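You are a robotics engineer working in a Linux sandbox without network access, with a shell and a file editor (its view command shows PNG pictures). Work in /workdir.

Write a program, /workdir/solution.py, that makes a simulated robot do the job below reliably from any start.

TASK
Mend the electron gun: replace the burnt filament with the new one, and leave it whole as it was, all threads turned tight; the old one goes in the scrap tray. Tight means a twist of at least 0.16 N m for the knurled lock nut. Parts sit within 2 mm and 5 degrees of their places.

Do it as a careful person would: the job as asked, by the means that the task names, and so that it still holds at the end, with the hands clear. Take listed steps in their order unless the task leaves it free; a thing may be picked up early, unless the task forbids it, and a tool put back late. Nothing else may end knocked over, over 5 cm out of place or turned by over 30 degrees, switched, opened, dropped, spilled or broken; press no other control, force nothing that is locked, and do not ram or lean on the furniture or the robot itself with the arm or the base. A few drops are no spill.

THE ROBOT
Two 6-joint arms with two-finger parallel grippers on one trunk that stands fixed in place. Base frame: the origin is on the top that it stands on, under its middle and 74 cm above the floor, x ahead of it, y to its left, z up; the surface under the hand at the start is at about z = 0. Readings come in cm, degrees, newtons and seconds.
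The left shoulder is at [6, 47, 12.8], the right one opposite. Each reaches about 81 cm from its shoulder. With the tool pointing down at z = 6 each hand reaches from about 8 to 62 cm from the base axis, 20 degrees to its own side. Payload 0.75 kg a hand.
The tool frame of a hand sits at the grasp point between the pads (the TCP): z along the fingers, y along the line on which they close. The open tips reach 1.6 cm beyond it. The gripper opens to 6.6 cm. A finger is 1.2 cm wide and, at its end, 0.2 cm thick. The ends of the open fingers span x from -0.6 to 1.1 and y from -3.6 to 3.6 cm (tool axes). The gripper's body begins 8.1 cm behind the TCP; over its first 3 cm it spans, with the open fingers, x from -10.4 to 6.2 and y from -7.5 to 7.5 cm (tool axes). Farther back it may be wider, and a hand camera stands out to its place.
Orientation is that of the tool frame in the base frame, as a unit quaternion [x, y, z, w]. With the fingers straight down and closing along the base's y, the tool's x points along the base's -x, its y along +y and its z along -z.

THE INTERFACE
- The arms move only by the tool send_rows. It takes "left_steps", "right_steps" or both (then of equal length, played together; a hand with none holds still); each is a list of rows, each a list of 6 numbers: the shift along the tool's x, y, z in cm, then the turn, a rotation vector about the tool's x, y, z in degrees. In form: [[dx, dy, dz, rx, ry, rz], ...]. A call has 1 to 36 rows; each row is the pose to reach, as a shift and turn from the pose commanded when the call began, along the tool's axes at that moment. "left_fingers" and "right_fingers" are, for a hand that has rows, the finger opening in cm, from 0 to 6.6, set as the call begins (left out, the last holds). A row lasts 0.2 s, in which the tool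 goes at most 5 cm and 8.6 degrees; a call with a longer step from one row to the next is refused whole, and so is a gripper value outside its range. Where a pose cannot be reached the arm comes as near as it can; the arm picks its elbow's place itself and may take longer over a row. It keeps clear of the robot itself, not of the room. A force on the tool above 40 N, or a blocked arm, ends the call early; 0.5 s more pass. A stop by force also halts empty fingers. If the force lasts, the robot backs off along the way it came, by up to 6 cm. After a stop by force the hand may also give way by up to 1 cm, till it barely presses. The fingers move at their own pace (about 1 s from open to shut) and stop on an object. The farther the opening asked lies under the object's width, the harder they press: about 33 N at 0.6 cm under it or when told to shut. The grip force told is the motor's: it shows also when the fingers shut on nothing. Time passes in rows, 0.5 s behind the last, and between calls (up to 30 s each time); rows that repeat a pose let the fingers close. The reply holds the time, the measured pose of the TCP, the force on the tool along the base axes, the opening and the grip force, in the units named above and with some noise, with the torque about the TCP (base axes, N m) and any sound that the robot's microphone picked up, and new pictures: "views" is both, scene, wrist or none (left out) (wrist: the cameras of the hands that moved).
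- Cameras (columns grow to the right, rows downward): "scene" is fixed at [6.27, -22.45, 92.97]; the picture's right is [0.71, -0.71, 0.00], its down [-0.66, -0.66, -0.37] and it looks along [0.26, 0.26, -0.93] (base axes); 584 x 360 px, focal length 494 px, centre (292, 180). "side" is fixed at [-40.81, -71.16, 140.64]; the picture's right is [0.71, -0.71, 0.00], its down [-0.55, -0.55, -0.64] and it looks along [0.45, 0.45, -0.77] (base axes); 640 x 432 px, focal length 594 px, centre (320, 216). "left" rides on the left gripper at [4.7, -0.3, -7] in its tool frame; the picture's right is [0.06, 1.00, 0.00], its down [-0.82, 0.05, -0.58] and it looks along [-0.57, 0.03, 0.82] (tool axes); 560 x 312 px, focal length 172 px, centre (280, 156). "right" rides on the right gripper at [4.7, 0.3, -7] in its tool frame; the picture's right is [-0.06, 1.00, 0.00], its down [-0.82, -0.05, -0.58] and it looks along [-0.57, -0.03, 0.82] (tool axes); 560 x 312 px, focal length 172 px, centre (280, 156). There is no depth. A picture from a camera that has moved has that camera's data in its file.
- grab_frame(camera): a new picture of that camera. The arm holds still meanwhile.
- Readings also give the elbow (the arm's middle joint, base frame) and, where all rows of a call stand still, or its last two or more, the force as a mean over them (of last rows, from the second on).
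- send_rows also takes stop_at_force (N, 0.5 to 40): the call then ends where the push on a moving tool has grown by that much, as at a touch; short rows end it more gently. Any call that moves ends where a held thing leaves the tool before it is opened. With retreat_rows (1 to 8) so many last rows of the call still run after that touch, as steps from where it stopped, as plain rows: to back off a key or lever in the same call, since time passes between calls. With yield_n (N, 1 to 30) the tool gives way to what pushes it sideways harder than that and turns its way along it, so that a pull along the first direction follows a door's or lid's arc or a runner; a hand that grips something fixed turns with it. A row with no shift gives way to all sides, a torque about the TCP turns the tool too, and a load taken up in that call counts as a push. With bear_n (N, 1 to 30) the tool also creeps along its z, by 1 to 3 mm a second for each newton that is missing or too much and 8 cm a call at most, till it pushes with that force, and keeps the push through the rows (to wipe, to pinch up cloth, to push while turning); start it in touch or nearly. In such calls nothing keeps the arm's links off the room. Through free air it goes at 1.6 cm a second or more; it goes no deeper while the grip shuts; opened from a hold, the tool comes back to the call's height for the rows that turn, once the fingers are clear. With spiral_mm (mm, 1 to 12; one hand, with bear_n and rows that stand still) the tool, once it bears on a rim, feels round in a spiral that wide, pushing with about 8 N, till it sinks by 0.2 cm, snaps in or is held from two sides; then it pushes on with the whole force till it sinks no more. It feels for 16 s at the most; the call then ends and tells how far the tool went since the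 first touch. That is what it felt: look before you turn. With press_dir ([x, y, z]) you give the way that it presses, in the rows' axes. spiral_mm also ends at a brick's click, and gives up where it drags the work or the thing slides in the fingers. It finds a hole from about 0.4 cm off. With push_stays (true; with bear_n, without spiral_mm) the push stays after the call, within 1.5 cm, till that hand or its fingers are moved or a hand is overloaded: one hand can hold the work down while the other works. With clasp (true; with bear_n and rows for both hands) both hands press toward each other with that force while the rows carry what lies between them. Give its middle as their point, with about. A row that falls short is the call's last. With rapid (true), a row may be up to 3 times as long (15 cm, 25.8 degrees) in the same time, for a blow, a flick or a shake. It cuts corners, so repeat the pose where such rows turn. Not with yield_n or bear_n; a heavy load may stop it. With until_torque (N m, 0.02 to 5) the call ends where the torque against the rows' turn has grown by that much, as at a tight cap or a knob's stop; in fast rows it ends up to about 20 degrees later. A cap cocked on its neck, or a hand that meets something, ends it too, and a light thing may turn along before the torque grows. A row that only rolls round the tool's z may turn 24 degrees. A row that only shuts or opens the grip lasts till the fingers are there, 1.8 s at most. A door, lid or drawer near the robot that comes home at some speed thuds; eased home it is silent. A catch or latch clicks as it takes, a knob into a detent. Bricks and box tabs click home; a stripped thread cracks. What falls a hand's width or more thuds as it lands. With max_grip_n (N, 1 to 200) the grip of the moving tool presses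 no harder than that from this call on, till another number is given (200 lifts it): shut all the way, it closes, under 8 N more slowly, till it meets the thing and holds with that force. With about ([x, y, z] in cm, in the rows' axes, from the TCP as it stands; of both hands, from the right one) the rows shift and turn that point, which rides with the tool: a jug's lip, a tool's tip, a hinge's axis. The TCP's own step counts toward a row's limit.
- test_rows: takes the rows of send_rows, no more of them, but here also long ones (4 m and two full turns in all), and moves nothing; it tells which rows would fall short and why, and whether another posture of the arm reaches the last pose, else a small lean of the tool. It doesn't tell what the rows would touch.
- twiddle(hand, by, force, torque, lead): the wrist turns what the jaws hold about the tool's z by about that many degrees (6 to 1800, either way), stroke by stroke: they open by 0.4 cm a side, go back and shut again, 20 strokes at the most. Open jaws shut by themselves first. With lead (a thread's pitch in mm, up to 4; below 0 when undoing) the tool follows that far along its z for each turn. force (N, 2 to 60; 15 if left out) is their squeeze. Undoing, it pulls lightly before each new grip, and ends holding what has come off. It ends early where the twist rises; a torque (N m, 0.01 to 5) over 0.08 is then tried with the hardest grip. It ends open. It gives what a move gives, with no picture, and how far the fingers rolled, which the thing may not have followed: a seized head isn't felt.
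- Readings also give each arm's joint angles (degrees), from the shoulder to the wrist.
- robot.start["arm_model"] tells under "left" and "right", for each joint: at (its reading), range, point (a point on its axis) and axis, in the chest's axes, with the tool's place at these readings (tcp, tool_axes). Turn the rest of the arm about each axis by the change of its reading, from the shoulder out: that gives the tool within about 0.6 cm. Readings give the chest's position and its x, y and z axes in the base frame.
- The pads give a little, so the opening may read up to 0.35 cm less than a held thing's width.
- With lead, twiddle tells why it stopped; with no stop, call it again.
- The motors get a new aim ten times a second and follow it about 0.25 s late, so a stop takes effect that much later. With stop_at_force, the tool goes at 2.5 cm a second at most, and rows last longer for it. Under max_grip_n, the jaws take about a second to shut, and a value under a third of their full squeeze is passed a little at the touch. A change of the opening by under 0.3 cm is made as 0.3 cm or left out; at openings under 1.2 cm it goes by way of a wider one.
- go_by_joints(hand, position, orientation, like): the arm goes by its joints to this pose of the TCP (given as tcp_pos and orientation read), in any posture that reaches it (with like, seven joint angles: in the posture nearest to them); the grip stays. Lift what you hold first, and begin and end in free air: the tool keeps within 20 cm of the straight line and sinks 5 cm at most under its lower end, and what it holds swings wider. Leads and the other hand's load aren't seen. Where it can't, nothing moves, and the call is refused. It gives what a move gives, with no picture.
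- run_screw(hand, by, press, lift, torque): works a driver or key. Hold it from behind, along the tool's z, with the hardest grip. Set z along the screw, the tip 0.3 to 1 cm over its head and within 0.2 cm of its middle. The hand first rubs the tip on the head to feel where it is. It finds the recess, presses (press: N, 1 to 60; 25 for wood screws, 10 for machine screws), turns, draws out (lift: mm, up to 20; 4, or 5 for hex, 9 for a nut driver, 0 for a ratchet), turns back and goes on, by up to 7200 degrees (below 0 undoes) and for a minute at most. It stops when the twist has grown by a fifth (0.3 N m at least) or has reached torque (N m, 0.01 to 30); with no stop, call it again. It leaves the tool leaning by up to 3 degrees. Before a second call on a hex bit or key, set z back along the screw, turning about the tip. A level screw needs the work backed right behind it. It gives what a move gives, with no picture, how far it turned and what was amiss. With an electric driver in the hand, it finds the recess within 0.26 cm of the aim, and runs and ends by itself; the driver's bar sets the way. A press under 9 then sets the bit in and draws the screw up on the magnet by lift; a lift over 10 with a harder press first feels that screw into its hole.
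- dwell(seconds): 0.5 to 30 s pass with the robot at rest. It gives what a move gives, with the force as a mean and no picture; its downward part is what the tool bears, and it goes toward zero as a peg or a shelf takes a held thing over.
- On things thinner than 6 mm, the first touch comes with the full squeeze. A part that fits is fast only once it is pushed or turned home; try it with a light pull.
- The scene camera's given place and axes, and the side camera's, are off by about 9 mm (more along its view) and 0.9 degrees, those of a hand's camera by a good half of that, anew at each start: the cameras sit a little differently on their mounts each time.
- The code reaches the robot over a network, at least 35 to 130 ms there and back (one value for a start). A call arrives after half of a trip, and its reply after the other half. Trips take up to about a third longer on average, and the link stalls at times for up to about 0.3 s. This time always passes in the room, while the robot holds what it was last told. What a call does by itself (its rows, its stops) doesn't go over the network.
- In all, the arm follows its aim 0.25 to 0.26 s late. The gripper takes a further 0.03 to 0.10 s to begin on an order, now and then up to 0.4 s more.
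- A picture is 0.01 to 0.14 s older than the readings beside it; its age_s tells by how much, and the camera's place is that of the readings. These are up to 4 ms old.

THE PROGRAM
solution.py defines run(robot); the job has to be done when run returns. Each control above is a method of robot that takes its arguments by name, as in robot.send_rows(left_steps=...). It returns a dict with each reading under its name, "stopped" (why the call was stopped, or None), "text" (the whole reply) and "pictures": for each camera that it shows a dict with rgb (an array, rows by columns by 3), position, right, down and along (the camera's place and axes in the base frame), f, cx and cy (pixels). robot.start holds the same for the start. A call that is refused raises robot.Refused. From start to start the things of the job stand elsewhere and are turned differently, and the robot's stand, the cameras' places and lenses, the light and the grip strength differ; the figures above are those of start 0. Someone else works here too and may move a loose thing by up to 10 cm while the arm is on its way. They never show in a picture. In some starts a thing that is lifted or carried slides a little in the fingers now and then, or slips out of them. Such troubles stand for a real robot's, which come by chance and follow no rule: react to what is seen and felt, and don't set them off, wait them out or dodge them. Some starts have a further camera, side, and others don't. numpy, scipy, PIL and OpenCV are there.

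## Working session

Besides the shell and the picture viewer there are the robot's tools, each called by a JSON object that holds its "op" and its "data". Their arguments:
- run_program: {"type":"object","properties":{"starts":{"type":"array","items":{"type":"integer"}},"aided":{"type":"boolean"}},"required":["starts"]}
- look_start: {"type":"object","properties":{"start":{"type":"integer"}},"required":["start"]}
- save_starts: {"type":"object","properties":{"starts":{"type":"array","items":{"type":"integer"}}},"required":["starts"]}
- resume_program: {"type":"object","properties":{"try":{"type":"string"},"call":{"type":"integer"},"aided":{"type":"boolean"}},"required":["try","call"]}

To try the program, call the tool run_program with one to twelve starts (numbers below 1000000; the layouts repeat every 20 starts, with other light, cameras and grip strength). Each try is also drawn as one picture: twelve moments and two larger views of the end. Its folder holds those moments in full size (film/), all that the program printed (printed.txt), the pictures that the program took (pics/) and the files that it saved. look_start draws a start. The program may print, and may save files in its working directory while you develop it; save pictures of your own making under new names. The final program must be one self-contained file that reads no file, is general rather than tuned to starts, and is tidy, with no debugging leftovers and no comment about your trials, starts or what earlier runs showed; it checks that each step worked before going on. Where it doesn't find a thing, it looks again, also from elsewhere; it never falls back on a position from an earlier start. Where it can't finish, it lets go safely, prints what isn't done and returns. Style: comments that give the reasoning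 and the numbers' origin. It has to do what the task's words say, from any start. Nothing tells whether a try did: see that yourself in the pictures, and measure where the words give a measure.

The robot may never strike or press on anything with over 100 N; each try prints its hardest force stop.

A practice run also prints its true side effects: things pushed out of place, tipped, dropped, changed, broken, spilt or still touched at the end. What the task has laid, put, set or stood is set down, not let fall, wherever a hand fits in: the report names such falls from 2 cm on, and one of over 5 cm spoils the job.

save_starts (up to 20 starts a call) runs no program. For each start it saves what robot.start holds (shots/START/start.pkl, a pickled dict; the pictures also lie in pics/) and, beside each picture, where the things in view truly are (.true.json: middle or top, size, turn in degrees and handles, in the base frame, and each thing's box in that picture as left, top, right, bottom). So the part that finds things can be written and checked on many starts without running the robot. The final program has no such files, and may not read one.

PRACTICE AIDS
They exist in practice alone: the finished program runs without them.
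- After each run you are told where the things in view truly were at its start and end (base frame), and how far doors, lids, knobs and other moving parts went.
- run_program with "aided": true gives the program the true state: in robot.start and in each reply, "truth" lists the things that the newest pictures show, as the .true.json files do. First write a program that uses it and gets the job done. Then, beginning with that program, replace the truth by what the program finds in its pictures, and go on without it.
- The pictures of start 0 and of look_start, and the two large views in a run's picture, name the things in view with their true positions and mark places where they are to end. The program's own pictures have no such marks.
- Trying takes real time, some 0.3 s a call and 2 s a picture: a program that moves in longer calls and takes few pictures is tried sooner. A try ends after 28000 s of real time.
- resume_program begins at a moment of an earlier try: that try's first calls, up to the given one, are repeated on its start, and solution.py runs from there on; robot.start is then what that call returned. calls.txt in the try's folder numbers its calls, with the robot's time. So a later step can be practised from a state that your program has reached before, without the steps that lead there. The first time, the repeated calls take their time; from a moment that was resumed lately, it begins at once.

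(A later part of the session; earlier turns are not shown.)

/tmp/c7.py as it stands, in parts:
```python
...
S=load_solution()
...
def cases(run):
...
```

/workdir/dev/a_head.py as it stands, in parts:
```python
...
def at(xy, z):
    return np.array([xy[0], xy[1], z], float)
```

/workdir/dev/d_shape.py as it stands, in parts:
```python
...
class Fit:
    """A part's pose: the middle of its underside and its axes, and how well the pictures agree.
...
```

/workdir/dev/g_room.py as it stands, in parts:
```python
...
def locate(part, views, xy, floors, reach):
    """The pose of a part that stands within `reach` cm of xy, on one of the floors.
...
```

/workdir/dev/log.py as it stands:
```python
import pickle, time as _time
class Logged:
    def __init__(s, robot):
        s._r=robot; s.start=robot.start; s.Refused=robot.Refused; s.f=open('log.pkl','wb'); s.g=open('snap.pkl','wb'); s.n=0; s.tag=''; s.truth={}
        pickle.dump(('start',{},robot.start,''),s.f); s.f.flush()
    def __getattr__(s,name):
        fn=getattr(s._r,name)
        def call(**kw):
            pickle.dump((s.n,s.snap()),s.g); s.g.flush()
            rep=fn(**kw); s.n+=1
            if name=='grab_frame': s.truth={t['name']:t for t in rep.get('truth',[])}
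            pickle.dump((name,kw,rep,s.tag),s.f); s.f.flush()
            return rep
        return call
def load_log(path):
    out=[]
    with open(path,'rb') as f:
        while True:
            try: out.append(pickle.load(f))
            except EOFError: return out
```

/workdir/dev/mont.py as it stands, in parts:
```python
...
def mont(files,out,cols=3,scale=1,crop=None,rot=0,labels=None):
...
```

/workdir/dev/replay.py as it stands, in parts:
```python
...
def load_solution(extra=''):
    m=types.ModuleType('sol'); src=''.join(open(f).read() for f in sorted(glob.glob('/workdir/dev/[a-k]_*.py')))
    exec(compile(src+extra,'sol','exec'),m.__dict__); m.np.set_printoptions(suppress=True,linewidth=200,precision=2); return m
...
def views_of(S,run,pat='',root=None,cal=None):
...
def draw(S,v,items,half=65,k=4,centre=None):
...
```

```bash
cd /workdir; grep -nE 'new filament|HITCH' runs/038_start15/notes.txt | cut -c1-200 | head -30; cat > /tmp/c8.py <<'E'
exec(open('/tmp/c7.py').read().split("if __name__")[0])
ims=[]
for run in ('038_start15','038_start13'):
  for part,t,g,gun in cases(run):
    if t['name']==('new filament' if run[-1]=='5' else 'grid cap'):
        u=S.locate(part,g,np.array(t['centre'][:2]),[0],1.5)
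        for v in g: ims.append(draw(S,v,[(part,u)],half=40 if run[-1]=='5' else 80,k=4 if run[-1]=='5' else 2))
vs=views_of(S,'038_start15','gun new filament'); st=pickle.load(open('runs/038_start15/state.pkl','rb'))
for v in vs[:3]: ims.append(draw(S,v,[(np.zeros((1,3)),S.Fit(S.at(st['xy'],7.2)))],half=40,k=4))
mont(ims,'/tmp/m.png',cols=4)
E
python3 /tmp/c8.py
```

```text
54:313: == fit the new filament
55:323: examined new filament [16.01 13.44] [16.32 13.01 0.88] 0.00 41.79 0.49 True [(0, 0.49), (0, 0.49), (0, 0.49), (0, 0.43), (5, 0.55)]
56:340: HITCH the new filament was not found
57:350: on gun? new filament [0.67 -0.34 -0.15] 33.47 63.48 0.25 True [(33, 0.25), (33, 0.2), (33, 0.19), (0, 0.18), (33, 0.24)]
58:359: on gun? new filament [0.60 0.24 -0.06] 33.47 105.48 0.23 True [(33, 0.23), (33, 0.18), (33, 0.17), (33, 0.17), (33, 0.23)]
59:369: examined new filament [15.96 13.40] [16.30 13.01 0.93] 0.00 40.63 0.48 True [(0, 0.48), (0, 0.48), (0, 0.48), (0, 0.48), (5, 0.53)]
60:386: HITCH the new filament was not found
61:397: on gun? new filament [0.60 0.13 0.03] 33.47 97.03 0.23 True [(33, 0.23), (33, 0.18), (33, 0.18), (33, 0.17), (32, 0.23)]
62:406: on gun? new filament [0.66 0.20 -0.06] 33.47 103.88 0.24 True [(33, 0.24), (33, 0.2), (33, 0.18), (33, 0.18), (33, 0.25)]
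63:416: examined new filament [15.96 13.40] [16.31 13.00 0.89] 0.00 40.75 0.53 True [(0, 0.53), (0, 0.52), (0, 0.48), (33, 0.36), (3, 0.53)]
64:418: pre new filament [0.03 0.00 0.00] 39.37 0.64 yaw 0
65:424: gripped new filament miss [-0.04 0.03 -0.04] w 2.44 in hand [-0.11 -0.00 1.70] [0.27 -0.89 -40.53] 0.68 0.90
68:448: lowered new filament off [0.00 0.00] miss [-0.01 0.03] 3 True [0.10 0.04 -0.04] yaw 49
70:460: on gun? new filament [0.02 -0.01 0.05] 0.00 87.05 0.35 True [(0, 0.34), (0, 0.22), (33, 0.19), (33, 0.17), (3, 0.37)]
72:460: HITCH the new filament does not sit right
73:472: on gun? new filament [0.04 -0.02 -0.02] 0.00 87.00 0.73 True [(0, 0.73), (0, 0.33), (0, 0.22), (33, 0.2), (1, 0.75)]
```

View /tmp/m.png

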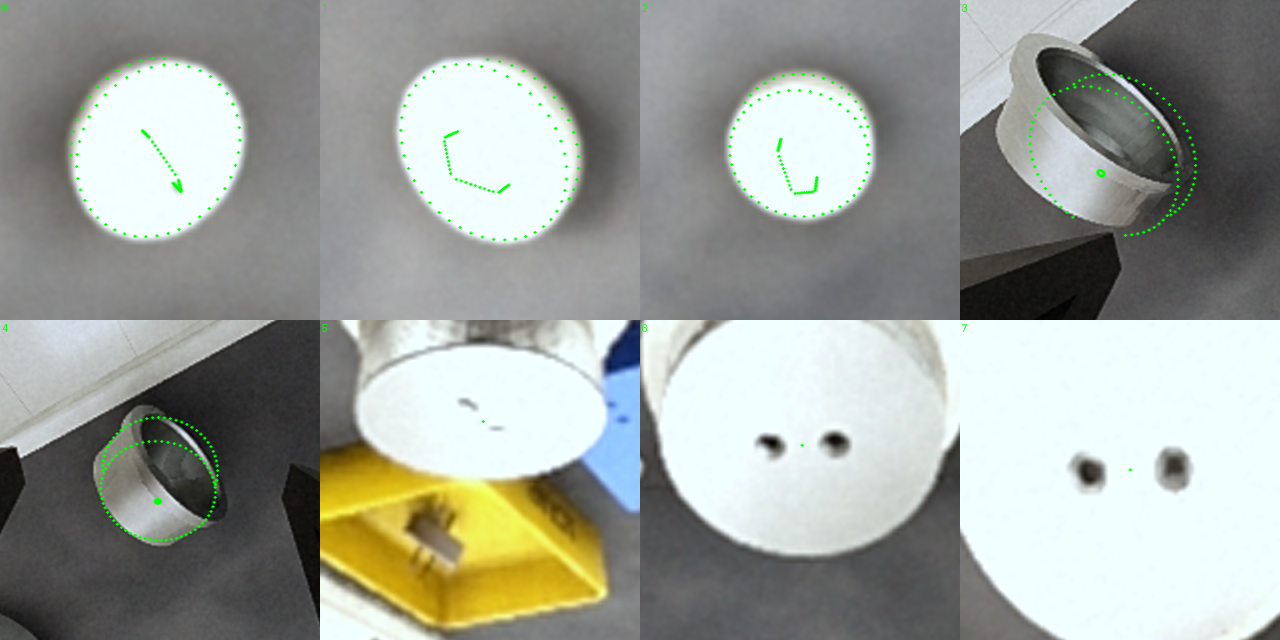

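```bash
cd /workdir; for d in runs/026_* runs/038_*; do echo -n "${d:5} "; grep -E 'on gun\? new filament' $d/notes.txt | awk '{for(i=1;i<=NF;i++) if($i=="True"||$i=="False"){printf "%s ", $(i-1); break}}'; echo -n '| grip '; grep -E 'gripped new filament' $d/notes.txt | awk '{printf "%s ", $NF}';  echo -n '| exam '; grep -E 'examined new filament' $d/notes.txt | awk '{for(i=1;i<=NF;i++) if($i=="True"||$i=="False"){printf "%s ", $(i-1); break}}'; echo; done | cut -c1-150
cat > /tmp/c9.py <<'E'
import sys; sys.path.insert(0,'/workdir/dev')
from replay import *; from mont import *
import numpy as np
S=load_solution(); ims=[]
vs=views_of(S,'038_start15','gun new filament'); st=pickle.load(open('runs/038_start15/state.pkl','rb'))
for v in vs[-6:]: ims.append(draw(S,v,[(np.zeros((1,3)),S.Fit(S.at(st['xy'],7.2)))],half=45,k=3))
mont(ims,'/tmp/m.png',cols=6)
E
python3 /tmp/c9.py
```

```text
026_start0 0.73 | grip 0.94 | exam 0.80 
026_start10 0.57 | grip 0.29 | exam 0.88 
026_start11 0.68 | grip 0.94 | exam 0.79 
026_start12 0.66 | grip 0.93 | exam 0.82 
026_start13 0.54 | grip 0.96 | exam 0.69 
026_start14 0.74 | grip 0.83 | exam 0.97 
026_start16 0.76 | grip 0.78 | exam 0.86 
026_start2 0.82 | grip 0.89 | exam 0.87 
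026_start5 0.67 | grip 0.91 | exam 0.77 
026_start6 0.68 | grip 0.87 | exam 0.83 
026_start8 | grip 0.93 | exam 0.84 
026_start9 0.77 | grip 0.88 0.75 0.79 | exam 0.97 0.93 0.93 
038_start1 0.72 | grip 0.94 | exam 0.79 
038_start13 | grip | exam 
038_start15 0.25 0.23 0.23 0.24 0.35 0.73 | grip 0.90 | exam 0.49 0.48 0.53 
038_start17 0.68 | grip 0.67 | exam 0.77 
038_start18 0.80 | grip 0.95 | exam 0.86 
038_start19 0.66 | grip 0.99 | exam 0.79 
038_start3 0.75 | grip 0.74 | exam 0.95 
038_start4 0.75 | grip 0.77 | exam 0.83 0.00 0.96 
038_start5 0.71 | grip 0.95 | exam 0.82 
038_start7 0.84 | grip 0.97 | exam 0.86 
038_start8 0.80 | grip 0.90 | exam 0.82 0.08 0.93 
038_start9 0.77 | grip 0.89 | exam 0.91 
```

View /tmp/m.png

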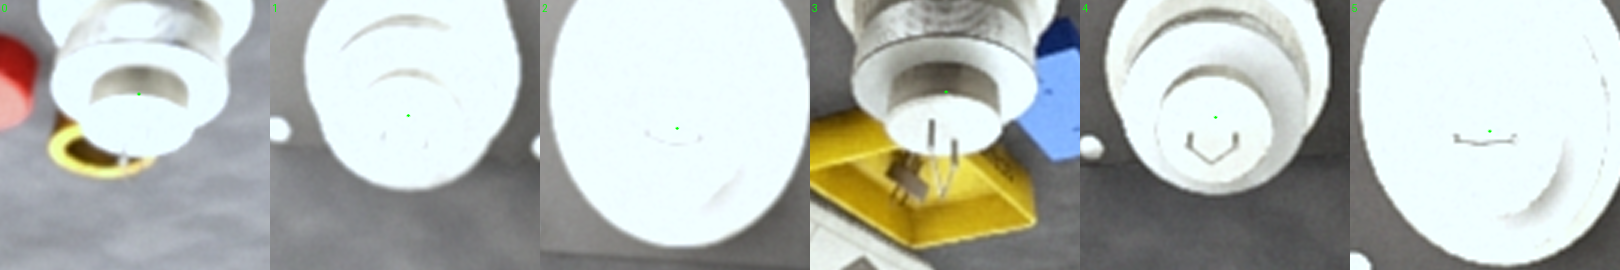

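```bash
cd /workdir; wc -l dev/*.py; cat dev/mk.sh
```

```text
   53 dev/a_head.py
  269 dev/b_arm.py
  133 dev/c_view.py
  163 dev/d_shape.py
   61 dev/e_parts.py
  118 dev/f_calib.py
  151 dev/g_room.py
  676 dev/h_job.py
   26 dev/holdcheck.py
   21 dev/k_run.py
   20 dev/log.py
   27 dev/mont.py
   30 dev/replay.py
    7 dev/tags.py
   13 dev/trace.py
   50 dev/x_dev.py
   58 dev/y_dbg.py
 1876 total
#!/bin/bash
# dev build of the real program (with logging); mk.sh final strips the debugging lines
cd /workdir
if [ "$1" = final ]; then cat dev/[a-k]_*.py | grep -v '#D$' > solution.py; else cat dev/[a-k]_*.py dev/log.py dev/y_dbg.py $1 > solution.py; fi
python3 -m py_compile solution.py && rm -rf __pycache__
```

```bash
cd /workdir; cat dev/a_head.py dev/b_arm.py
```

```text
import itertools

import cv2
import numpy as np
from scipy import ndimage
from scipy.optimize import least_squares
from scipy.spatial.transform import Rotation

UP = np.array([0.0, 0.0, 1.0])
DOWN = np.diag([-1.0, 1.0, -1.0])   # tool axes with the fingers down, closing along y
TIP = 1.6                           # the fingertips reach this far beyond the TCP
OPEN = 6.6                          # the widest opening


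class Trouble(Exception):
    """A step did not work."""


class Dropped(Trouble):
    """The held part left the fingers."""


def turn(rotvec):
    """Rotation matrix of a rotation vector in degrees."""
    return cv2.Rodrigues(np.radians(np.asarray(rotvec, float)))[0]


def angles(matrix):
    """Rotation vector, in degrees, of a rotation matrix."""
    return Rotation.from_matrix(matrix).as_rotvec(degrees=True)


def upright(yaw, pitch=0.0):
    """Tool axes with the hand camera looking towards `yaw`, and the fingers down or raised that way by `pitch`."""
    return turn(UP * yaw) @ DOWN @ turn([0, -pitch, 0])


def heading(R):
    """The yaw of tool axes, as `upright` takes it."""
    return np.degrees(np.arctan2(-R[0, 1], R[1, 1]))


def unit(v):
    return v / np.linalg.norm(v, axis=-1, keepdims=True)


def wrap(angle, period=360.0):
    return (angle + period / 2) % period - period / 2


def at(xy, z):
    return np.array([xy[0], xy[1], z], float)


# ------------------------------------------------------------------ the arms

class Arm:
    """One arm, steered in joint space so that friction and offsets can be made up for."""

    JOINTS = [0, 1, 3, 4, 5, 6]     # the third of the seven readings is a dummy
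    # A joint trails its aim by this many degrees while it slides (friction over stiffness).
    SLACK = np.array([0.23, 0.58, 0.42, 0.15, 0.12, 0.25])
    # The joints' travel in an approach: well over their slack, and nearly straight down.
    STROKE = np.array([0.8, 1.2, 1.4, 0.8, -2.6, 1.2])

    def __init__(self, robot, side):
        self.robot, self.side = robot, side
        self.sign = 1 if side == "right" else -1
        model = robot.start["arm_model"][side]
        chest = at((0, 0), robot.start["chest position"][2])
        self.zero = np.array(model["at"])[self.JOINTS]
        self.limits = np.array(model["range"])[self.JOINTS]
        self.axes = unit(np.array(model["axis"])[self.JOINTS])
        self.points = np.array(model["point"])[self.JOINTS] + chest
        self.home = np.array(model["tcp"]) + chest, Rotation.from_matrix(np.array(model["tool_axes"]).T).as_matrix()
        self.leftward = -np.sign(self.axes[5] @ self.home[1][:, 2])     # the last joint's sense, from above
        self.gripped = 0.0                      # the opening at which the fingers took what they hold
        self.offset = np.zeros(6)               # true joint angle minus its reading
        self.base = np.zeros(3)                 # how far the shoulder is from where it is told
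        self.take(robot.start)
        self.aim = self.q.copy()                # the commanded pose, as joint angles
        self.bias = np.zeros(6)                 # aim minus angle at which a joint feels no pull
        self.trim = np.zeros(6)                 # what the last approaches fell short by
        picture = robot.start["pictures"][side]
        p, R = self.home
        self.mount = R.T @ (picture["position"] - p), R.T @ camera_axes(picture)
        self.mount_error = np.zeros(6)          # the camera's shift and turn, in tool axes

    def fk(self, q, jacobian=False):
        R, t, lines = np.eye(3), self.base, []
        for axis, point, angle in zip(self.axes, self.points, q - self.zero):
            lines.append((R @ axis, R @ point + t))
            step = turn(axis * angle)
            t = t + R @ (point - step @ point)
            R = R @ step
        p = R @ self.home[0] + t
        if not jacobian:
            return p, R @ self.home[1]
        axes, points = np.array(lines).transpose(1, 0, 2)
        return p, R @ self.home[1], np.vstack([np.radians(np.cross(axes, p - points)).T, axes.T])

    def ik(self, p, R, q):
        """Joint angles near q that give the pose, or None."""
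        q = np.array(q, float)
        for _ in range(40):
            here, axes, J = self.fk(q, True)
            miss = np.r_[p - here, angles(R @ axes.T)]
            if np.abs(miss).max() < 1e-3:
                return q
            step = np.linalg.solve(J.T @ J + 1e-6 * np.eye(6), J.T @ miss)
            q += step / max(1.0, np.abs(step).max() / 15)
        return None

    def take(self, reply):
        """Keep a reply's readings. The TCP is told more finely than the joints, so it sets q."""
        self.reply = reply
        q = np.array(reply[self.side + "_joint angles"])[self.JOINTS]
        p, R, J = self.fk(q, True)
        self.q = q + np.linalg.solve(J[:3].T @ J[:3] + 0.1 * np.eye(6),
                                     J[:3].T @ (self.base + reply[self.side + "_tcp_pos"] - p))
        self.force = np.array(reply.get(self.side + "_mean force", reply[self.side + "_force"]))
        self.torque = np.array(reply[self.side + "_ft_torque"])
        self.width = reply[self.side + "_width"]

    @property
    def pose(self):
        """Where the tool truly is."""
        return self.fk(self.q + self.offset)

    @property
    def wound(self):
        """How far the wrist is turned to the left, as seen from above."""
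        return self.leftward * self.q[5]

    def solve(self, p, R, seed=None):
        """Joint readings at which the tool truly has this pose, or None if out of reach."""
        q = self.ik(p, R, (self.q if seed is None else seed) + self.offset)
        if q is None:
            return None
        q = q - self.offset
        q[5] = wrap(q[5])
        # Below 22 degrees the elbow is nearly stretched and the rows start to fall short.
        if q[2] < 22 or (q < self.limits[:, 0] + 3).any() or (q > self.limits[:, 1] - 3).any():
            return None
        return q

    def reachable(self, p, R):
        """The place p, drawn in towards the shoulder as far as is needed to reach it at ease."""
        inward = unit(at(self.points[1] - p, 0))
        for by in np.arange(0, 10, 0.5):
            q = self.solve(p + by * inward, R)
            if q is not None and q[2] > 27:
                return p + by * inward
        return p

    def send(self, aims, fingers=None, **options):
        """Play commanded joint angles as rows. False if a stop that the options ask for ended them."""
        for first in range(0, len(aims), 36):
            p0, R0 = self.fk(self.aim)
            batch = aims[first:first + 36]
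            rows = [np.r_[R0.T @ (p - p0), angles(R0.T @ R)].tolist() for p, R in map(self.fk, batch)]
            call = {self.side + "_steps": rows, **options}
            if fingers is not None and first == 0:
                call[self.side + "_fingers"], self.gripped = float(min(fingers, OPEN)), 0.0
            try:
                self.take(self.robot.send_rows(**call))
            except self.robot.Refused as refusal:
                raise Trouble(f"a move of the {self.side} arm was refused: {refusal}") from None
            self.aim = np.array(batch[-1])
            why = self.reply["stopped"] or ("out of reach" if "out of reach" in self.reply["text"] else "")
            if why:
                # After a stop the robot takes the measured pose as the commanded one.
                self.aim, self.bias, self.trim = self.q.copy(), np.zeros(6), np.zeros(6)
            if "left the tool" in why or self.width < self.gripped - 0.6:
                self.gripped = 0.0
                raise Dropped(f"the part left the {self.side} hand")
            if why and not options:
                raise Trouble(f"the {self.side} arm was stopped: {why}")
            if why:
                return False
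        return True

    def track(self, path, fingers=None):
        """Lead the joints along a path: each aim runs ahead by the slack of the way it moves."""
        start, lead, aims = self.q, self.aim - self.q, []
        way = np.zeros(6)
        for k, q in enumerate(path):
            ahead = path[min(k + 2, len(path) - 1)] - (path[k - 1] if k else start)
            way = np.where(np.abs(ahead) > 0.05, np.sign(ahead), way)
            new = self.bias + way * self.SLACK
            if k == 0 and np.abs(new - lead).max() > 0.5:
                aims.append(start + lead + 0.8 * (new - lead))      # take up the slack first
            aims.append(q + new)
        self.send(aims + aims[-1:], fingers)
        slid = np.abs(path[-1] - path[max(0, len(path) - 5)]) > 0.4
        self.bias += slid * 0.5 * np.clip(path[-1] - self.q, -0.5, 0.5)

    def line(self, p, R, step=2.5):
        """Joint path of a straight move that eases out, which makes its end repeatable."""
        goal, (p0, R0) = self.solve(p, R), self.pose
        if goal is None:
            raise Trouble(f"the {self.side} arm cannot reach {np.round(p, 1)}")
        # The roll is counted on the last joint, so that it goes the way that has room.
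        roll = goal[5] - self.q[5]
        unrolled = self.fk(np.r_[goal[:5], self.q[5]] + self.offset)[1]
        swing = angles(unrolled @ R0.T)
        length = max(np.linalg.norm(p - p0) / step, (np.linalg.norm(swing) + abs(roll)) / 7)
        speeds = [0.5] + [1.0] * int(np.ceil(length - 2)) + [0.75, 0.5, 0.25, 0.08]
        path, q = [], self.q
        for share in np.cumsum(speeds) / np.sum(speeds):
            q = self.ik(p0 + share * (p - p0), turn(swing * share) @ R0, q + self.offset)
            if q is None or q[2] < 16:
                raise Trouble(f"the {self.side} arm cannot go straight to {np.round(p, 1)}")
            q = q - self.offset
            path.append(q + [0, 0, 0, 0, 0, share * roll])
        return path

    def move(self, p, R=None, step=2.5, fingers=None):
        self.track(self.line(np.asarray(p, float), self.pose[1] if R is None else R, step), fingers)

    def sinking(self):
        """The turn of the shoulder alone that sinks the tool by 1 cm (and tips it by about a degree)."""
        return -np.eye(6)[1] / self.fk(self.q, True)[2][2, 1]

    def approach(self, p, R, above=0.0, within=0.04, tries=8):
        """Come to rest where the shoulder alone can sink the tool by `above` cm onto a pose.

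        Small steps make the joints stick and slip by a millimetre, but the same eased stroke,
        in which every joint slides, ends alike to 0.3 mm. It starts about 2 cm higher, and is
        repeated with the miss taken off until that is small enough.
        """
        goal = self.solve(p, R)
        if goal is None:
            raise Trouble(f"the {self.side} arm cannot reach {np.round(p, 1)}")
        start = goal - above * self.sinking()
        slack = self.SLACK * np.sign(self.STROKE)
        for attempt in range(tries):
            back = self.line(*self.fk(start - self.STROKE + self.offset))
            aims = [q + self.bias - slack * min(1, (k + 1) / 2) for k, q in enumerate(back)]
            aims += [start - self.STROKE * s ** 2 + self.bias + slack + self.trim
                     for s in np.r_[np.linspace(1, 0, 10), 0]]
            self.send(aims)
            self.trim += (0.8 if attempt == 0 else 0.5) * np.clip(start - self.q, -0.7, 0.7)
            miss = self.landing(p[2]) - p
            if np.linalg.norm(miss) < within and abs(self.q[1] - start[1]) < 0.3:
                break
        self.tries = attempt + 1  #D
        return miss

    def landing(self, z):
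        """Where the shoulder alone would bring the TCP at the height z."""
        return self.fk(self.q + self.offset + self.sinking() * (self.pose[0][2] - z))[0]

    def roll(self, by, step, **options):
        """Turn the last joint alone, to the left as seen from above."""
        shares = np.linspace(0, 1, int(np.ceil(abs(by) / step)) + 1)[1:]
        return self.send([self.aim + np.eye(6)[5] * self.leftward * by * s for s in shares], **options)

    def shift(self, by, step=0.25):
        """Go on by a short way with the lead of the joints kept as it is."""
        p, R = self.fk(self.aim + self.offset)
        count = int(np.ceil(np.linalg.norm(by) / step)) + 1
        shares = 1 - np.linspace(1, 0, count + 1)[1:] ** 1.5
        self.send([self.ik(p + s * np.asarray(by), R, self.aim + self.offset) - self.offset for s in shares])

    def lower(self, z, step=0.15):
        """Sink till the TCP is at z or something bears it. True if it is borne.

        Only the shoulder moves; friction holds the other joints, so the tool doesn't jitter
        sideways. In free air it sticks and slips. It is borne once it lags 3 mm (6 N) more than
        it did before any slip.
        """
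        start, down, sent, lag, free = self.pose[0][2], self.sinking(), 0.0, 0.0, []
        aim = np.where(down != 0, self.aim, self.q + self.bias)
        self.send([aim] * 2)
        self.log = []  #D
        while self.pose[0][2] > z + 0.03:
            height, sent = self.pose[0][2], sent + step
            self.send([aim + down * (sent - step * share) for share in (0.4, 0, 0)])
            if height - self.pose[0][2] > 0.1:
                free.append(lag)
            lag = sent - (start - self.pose[0][2])
            self.log.append((self.pose[0][2], lag, self.force[2]))  #D
            if lag > 0.3 + min(max(free) if len(free) > 1 else 0.25, 0.35):
                return True
        return False

    def tug(self):
        """Pull upward, lightly. True if the held thing comes along.

        A free tool lags up to 4 mm behind its aim; at 6 mm it pulls with some 15 N.
        """
        (p, R), start, aim = self.pose, self.q, self.aim
        way = self.ik(p + UP, R, start + self.offset) - self.offset - start
        lead = self.bias + np.sign(way) * self.SLACK * (np.abs(way) > 0.2)
        self.log = []  #D
        for by in np.arange(0.3, 1.0, 0.15):
            self.send([start + lead + way * (by - less) for less in (0.15, 0.05, 0, 0)])
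            rise = self.pose[0][2] - p[2]
            self.log += [rise, self.force[2]]  #D
            if rise > 0.3 or by - rise > 0.55:
                break
        if rise < 0.2:
            self.send([aim] * 2)
        return rise >= 0.2

    def relax(self):
        """Take the lead off all joints, so that the hand neither pushes nor pulls."""
        self.send([self.q + self.bias] * 2)

    def fingers(self, opening):
        self.send([self.aim] * 2, fingers=opening)

    def shut(self, width):
        """Shut the fingers. True if they hold something of this width; the pads give by up to 0.35 cm."""
        self.fingers(0)
        self.gripped = self.width if -0.4 < self.width - width < 0.25 else 0.0
        return self.gripped > 0

    def look(self):
        return HandView(self.robot.grab_frame(camera=self.side)["pictures"][self.side], self)
```

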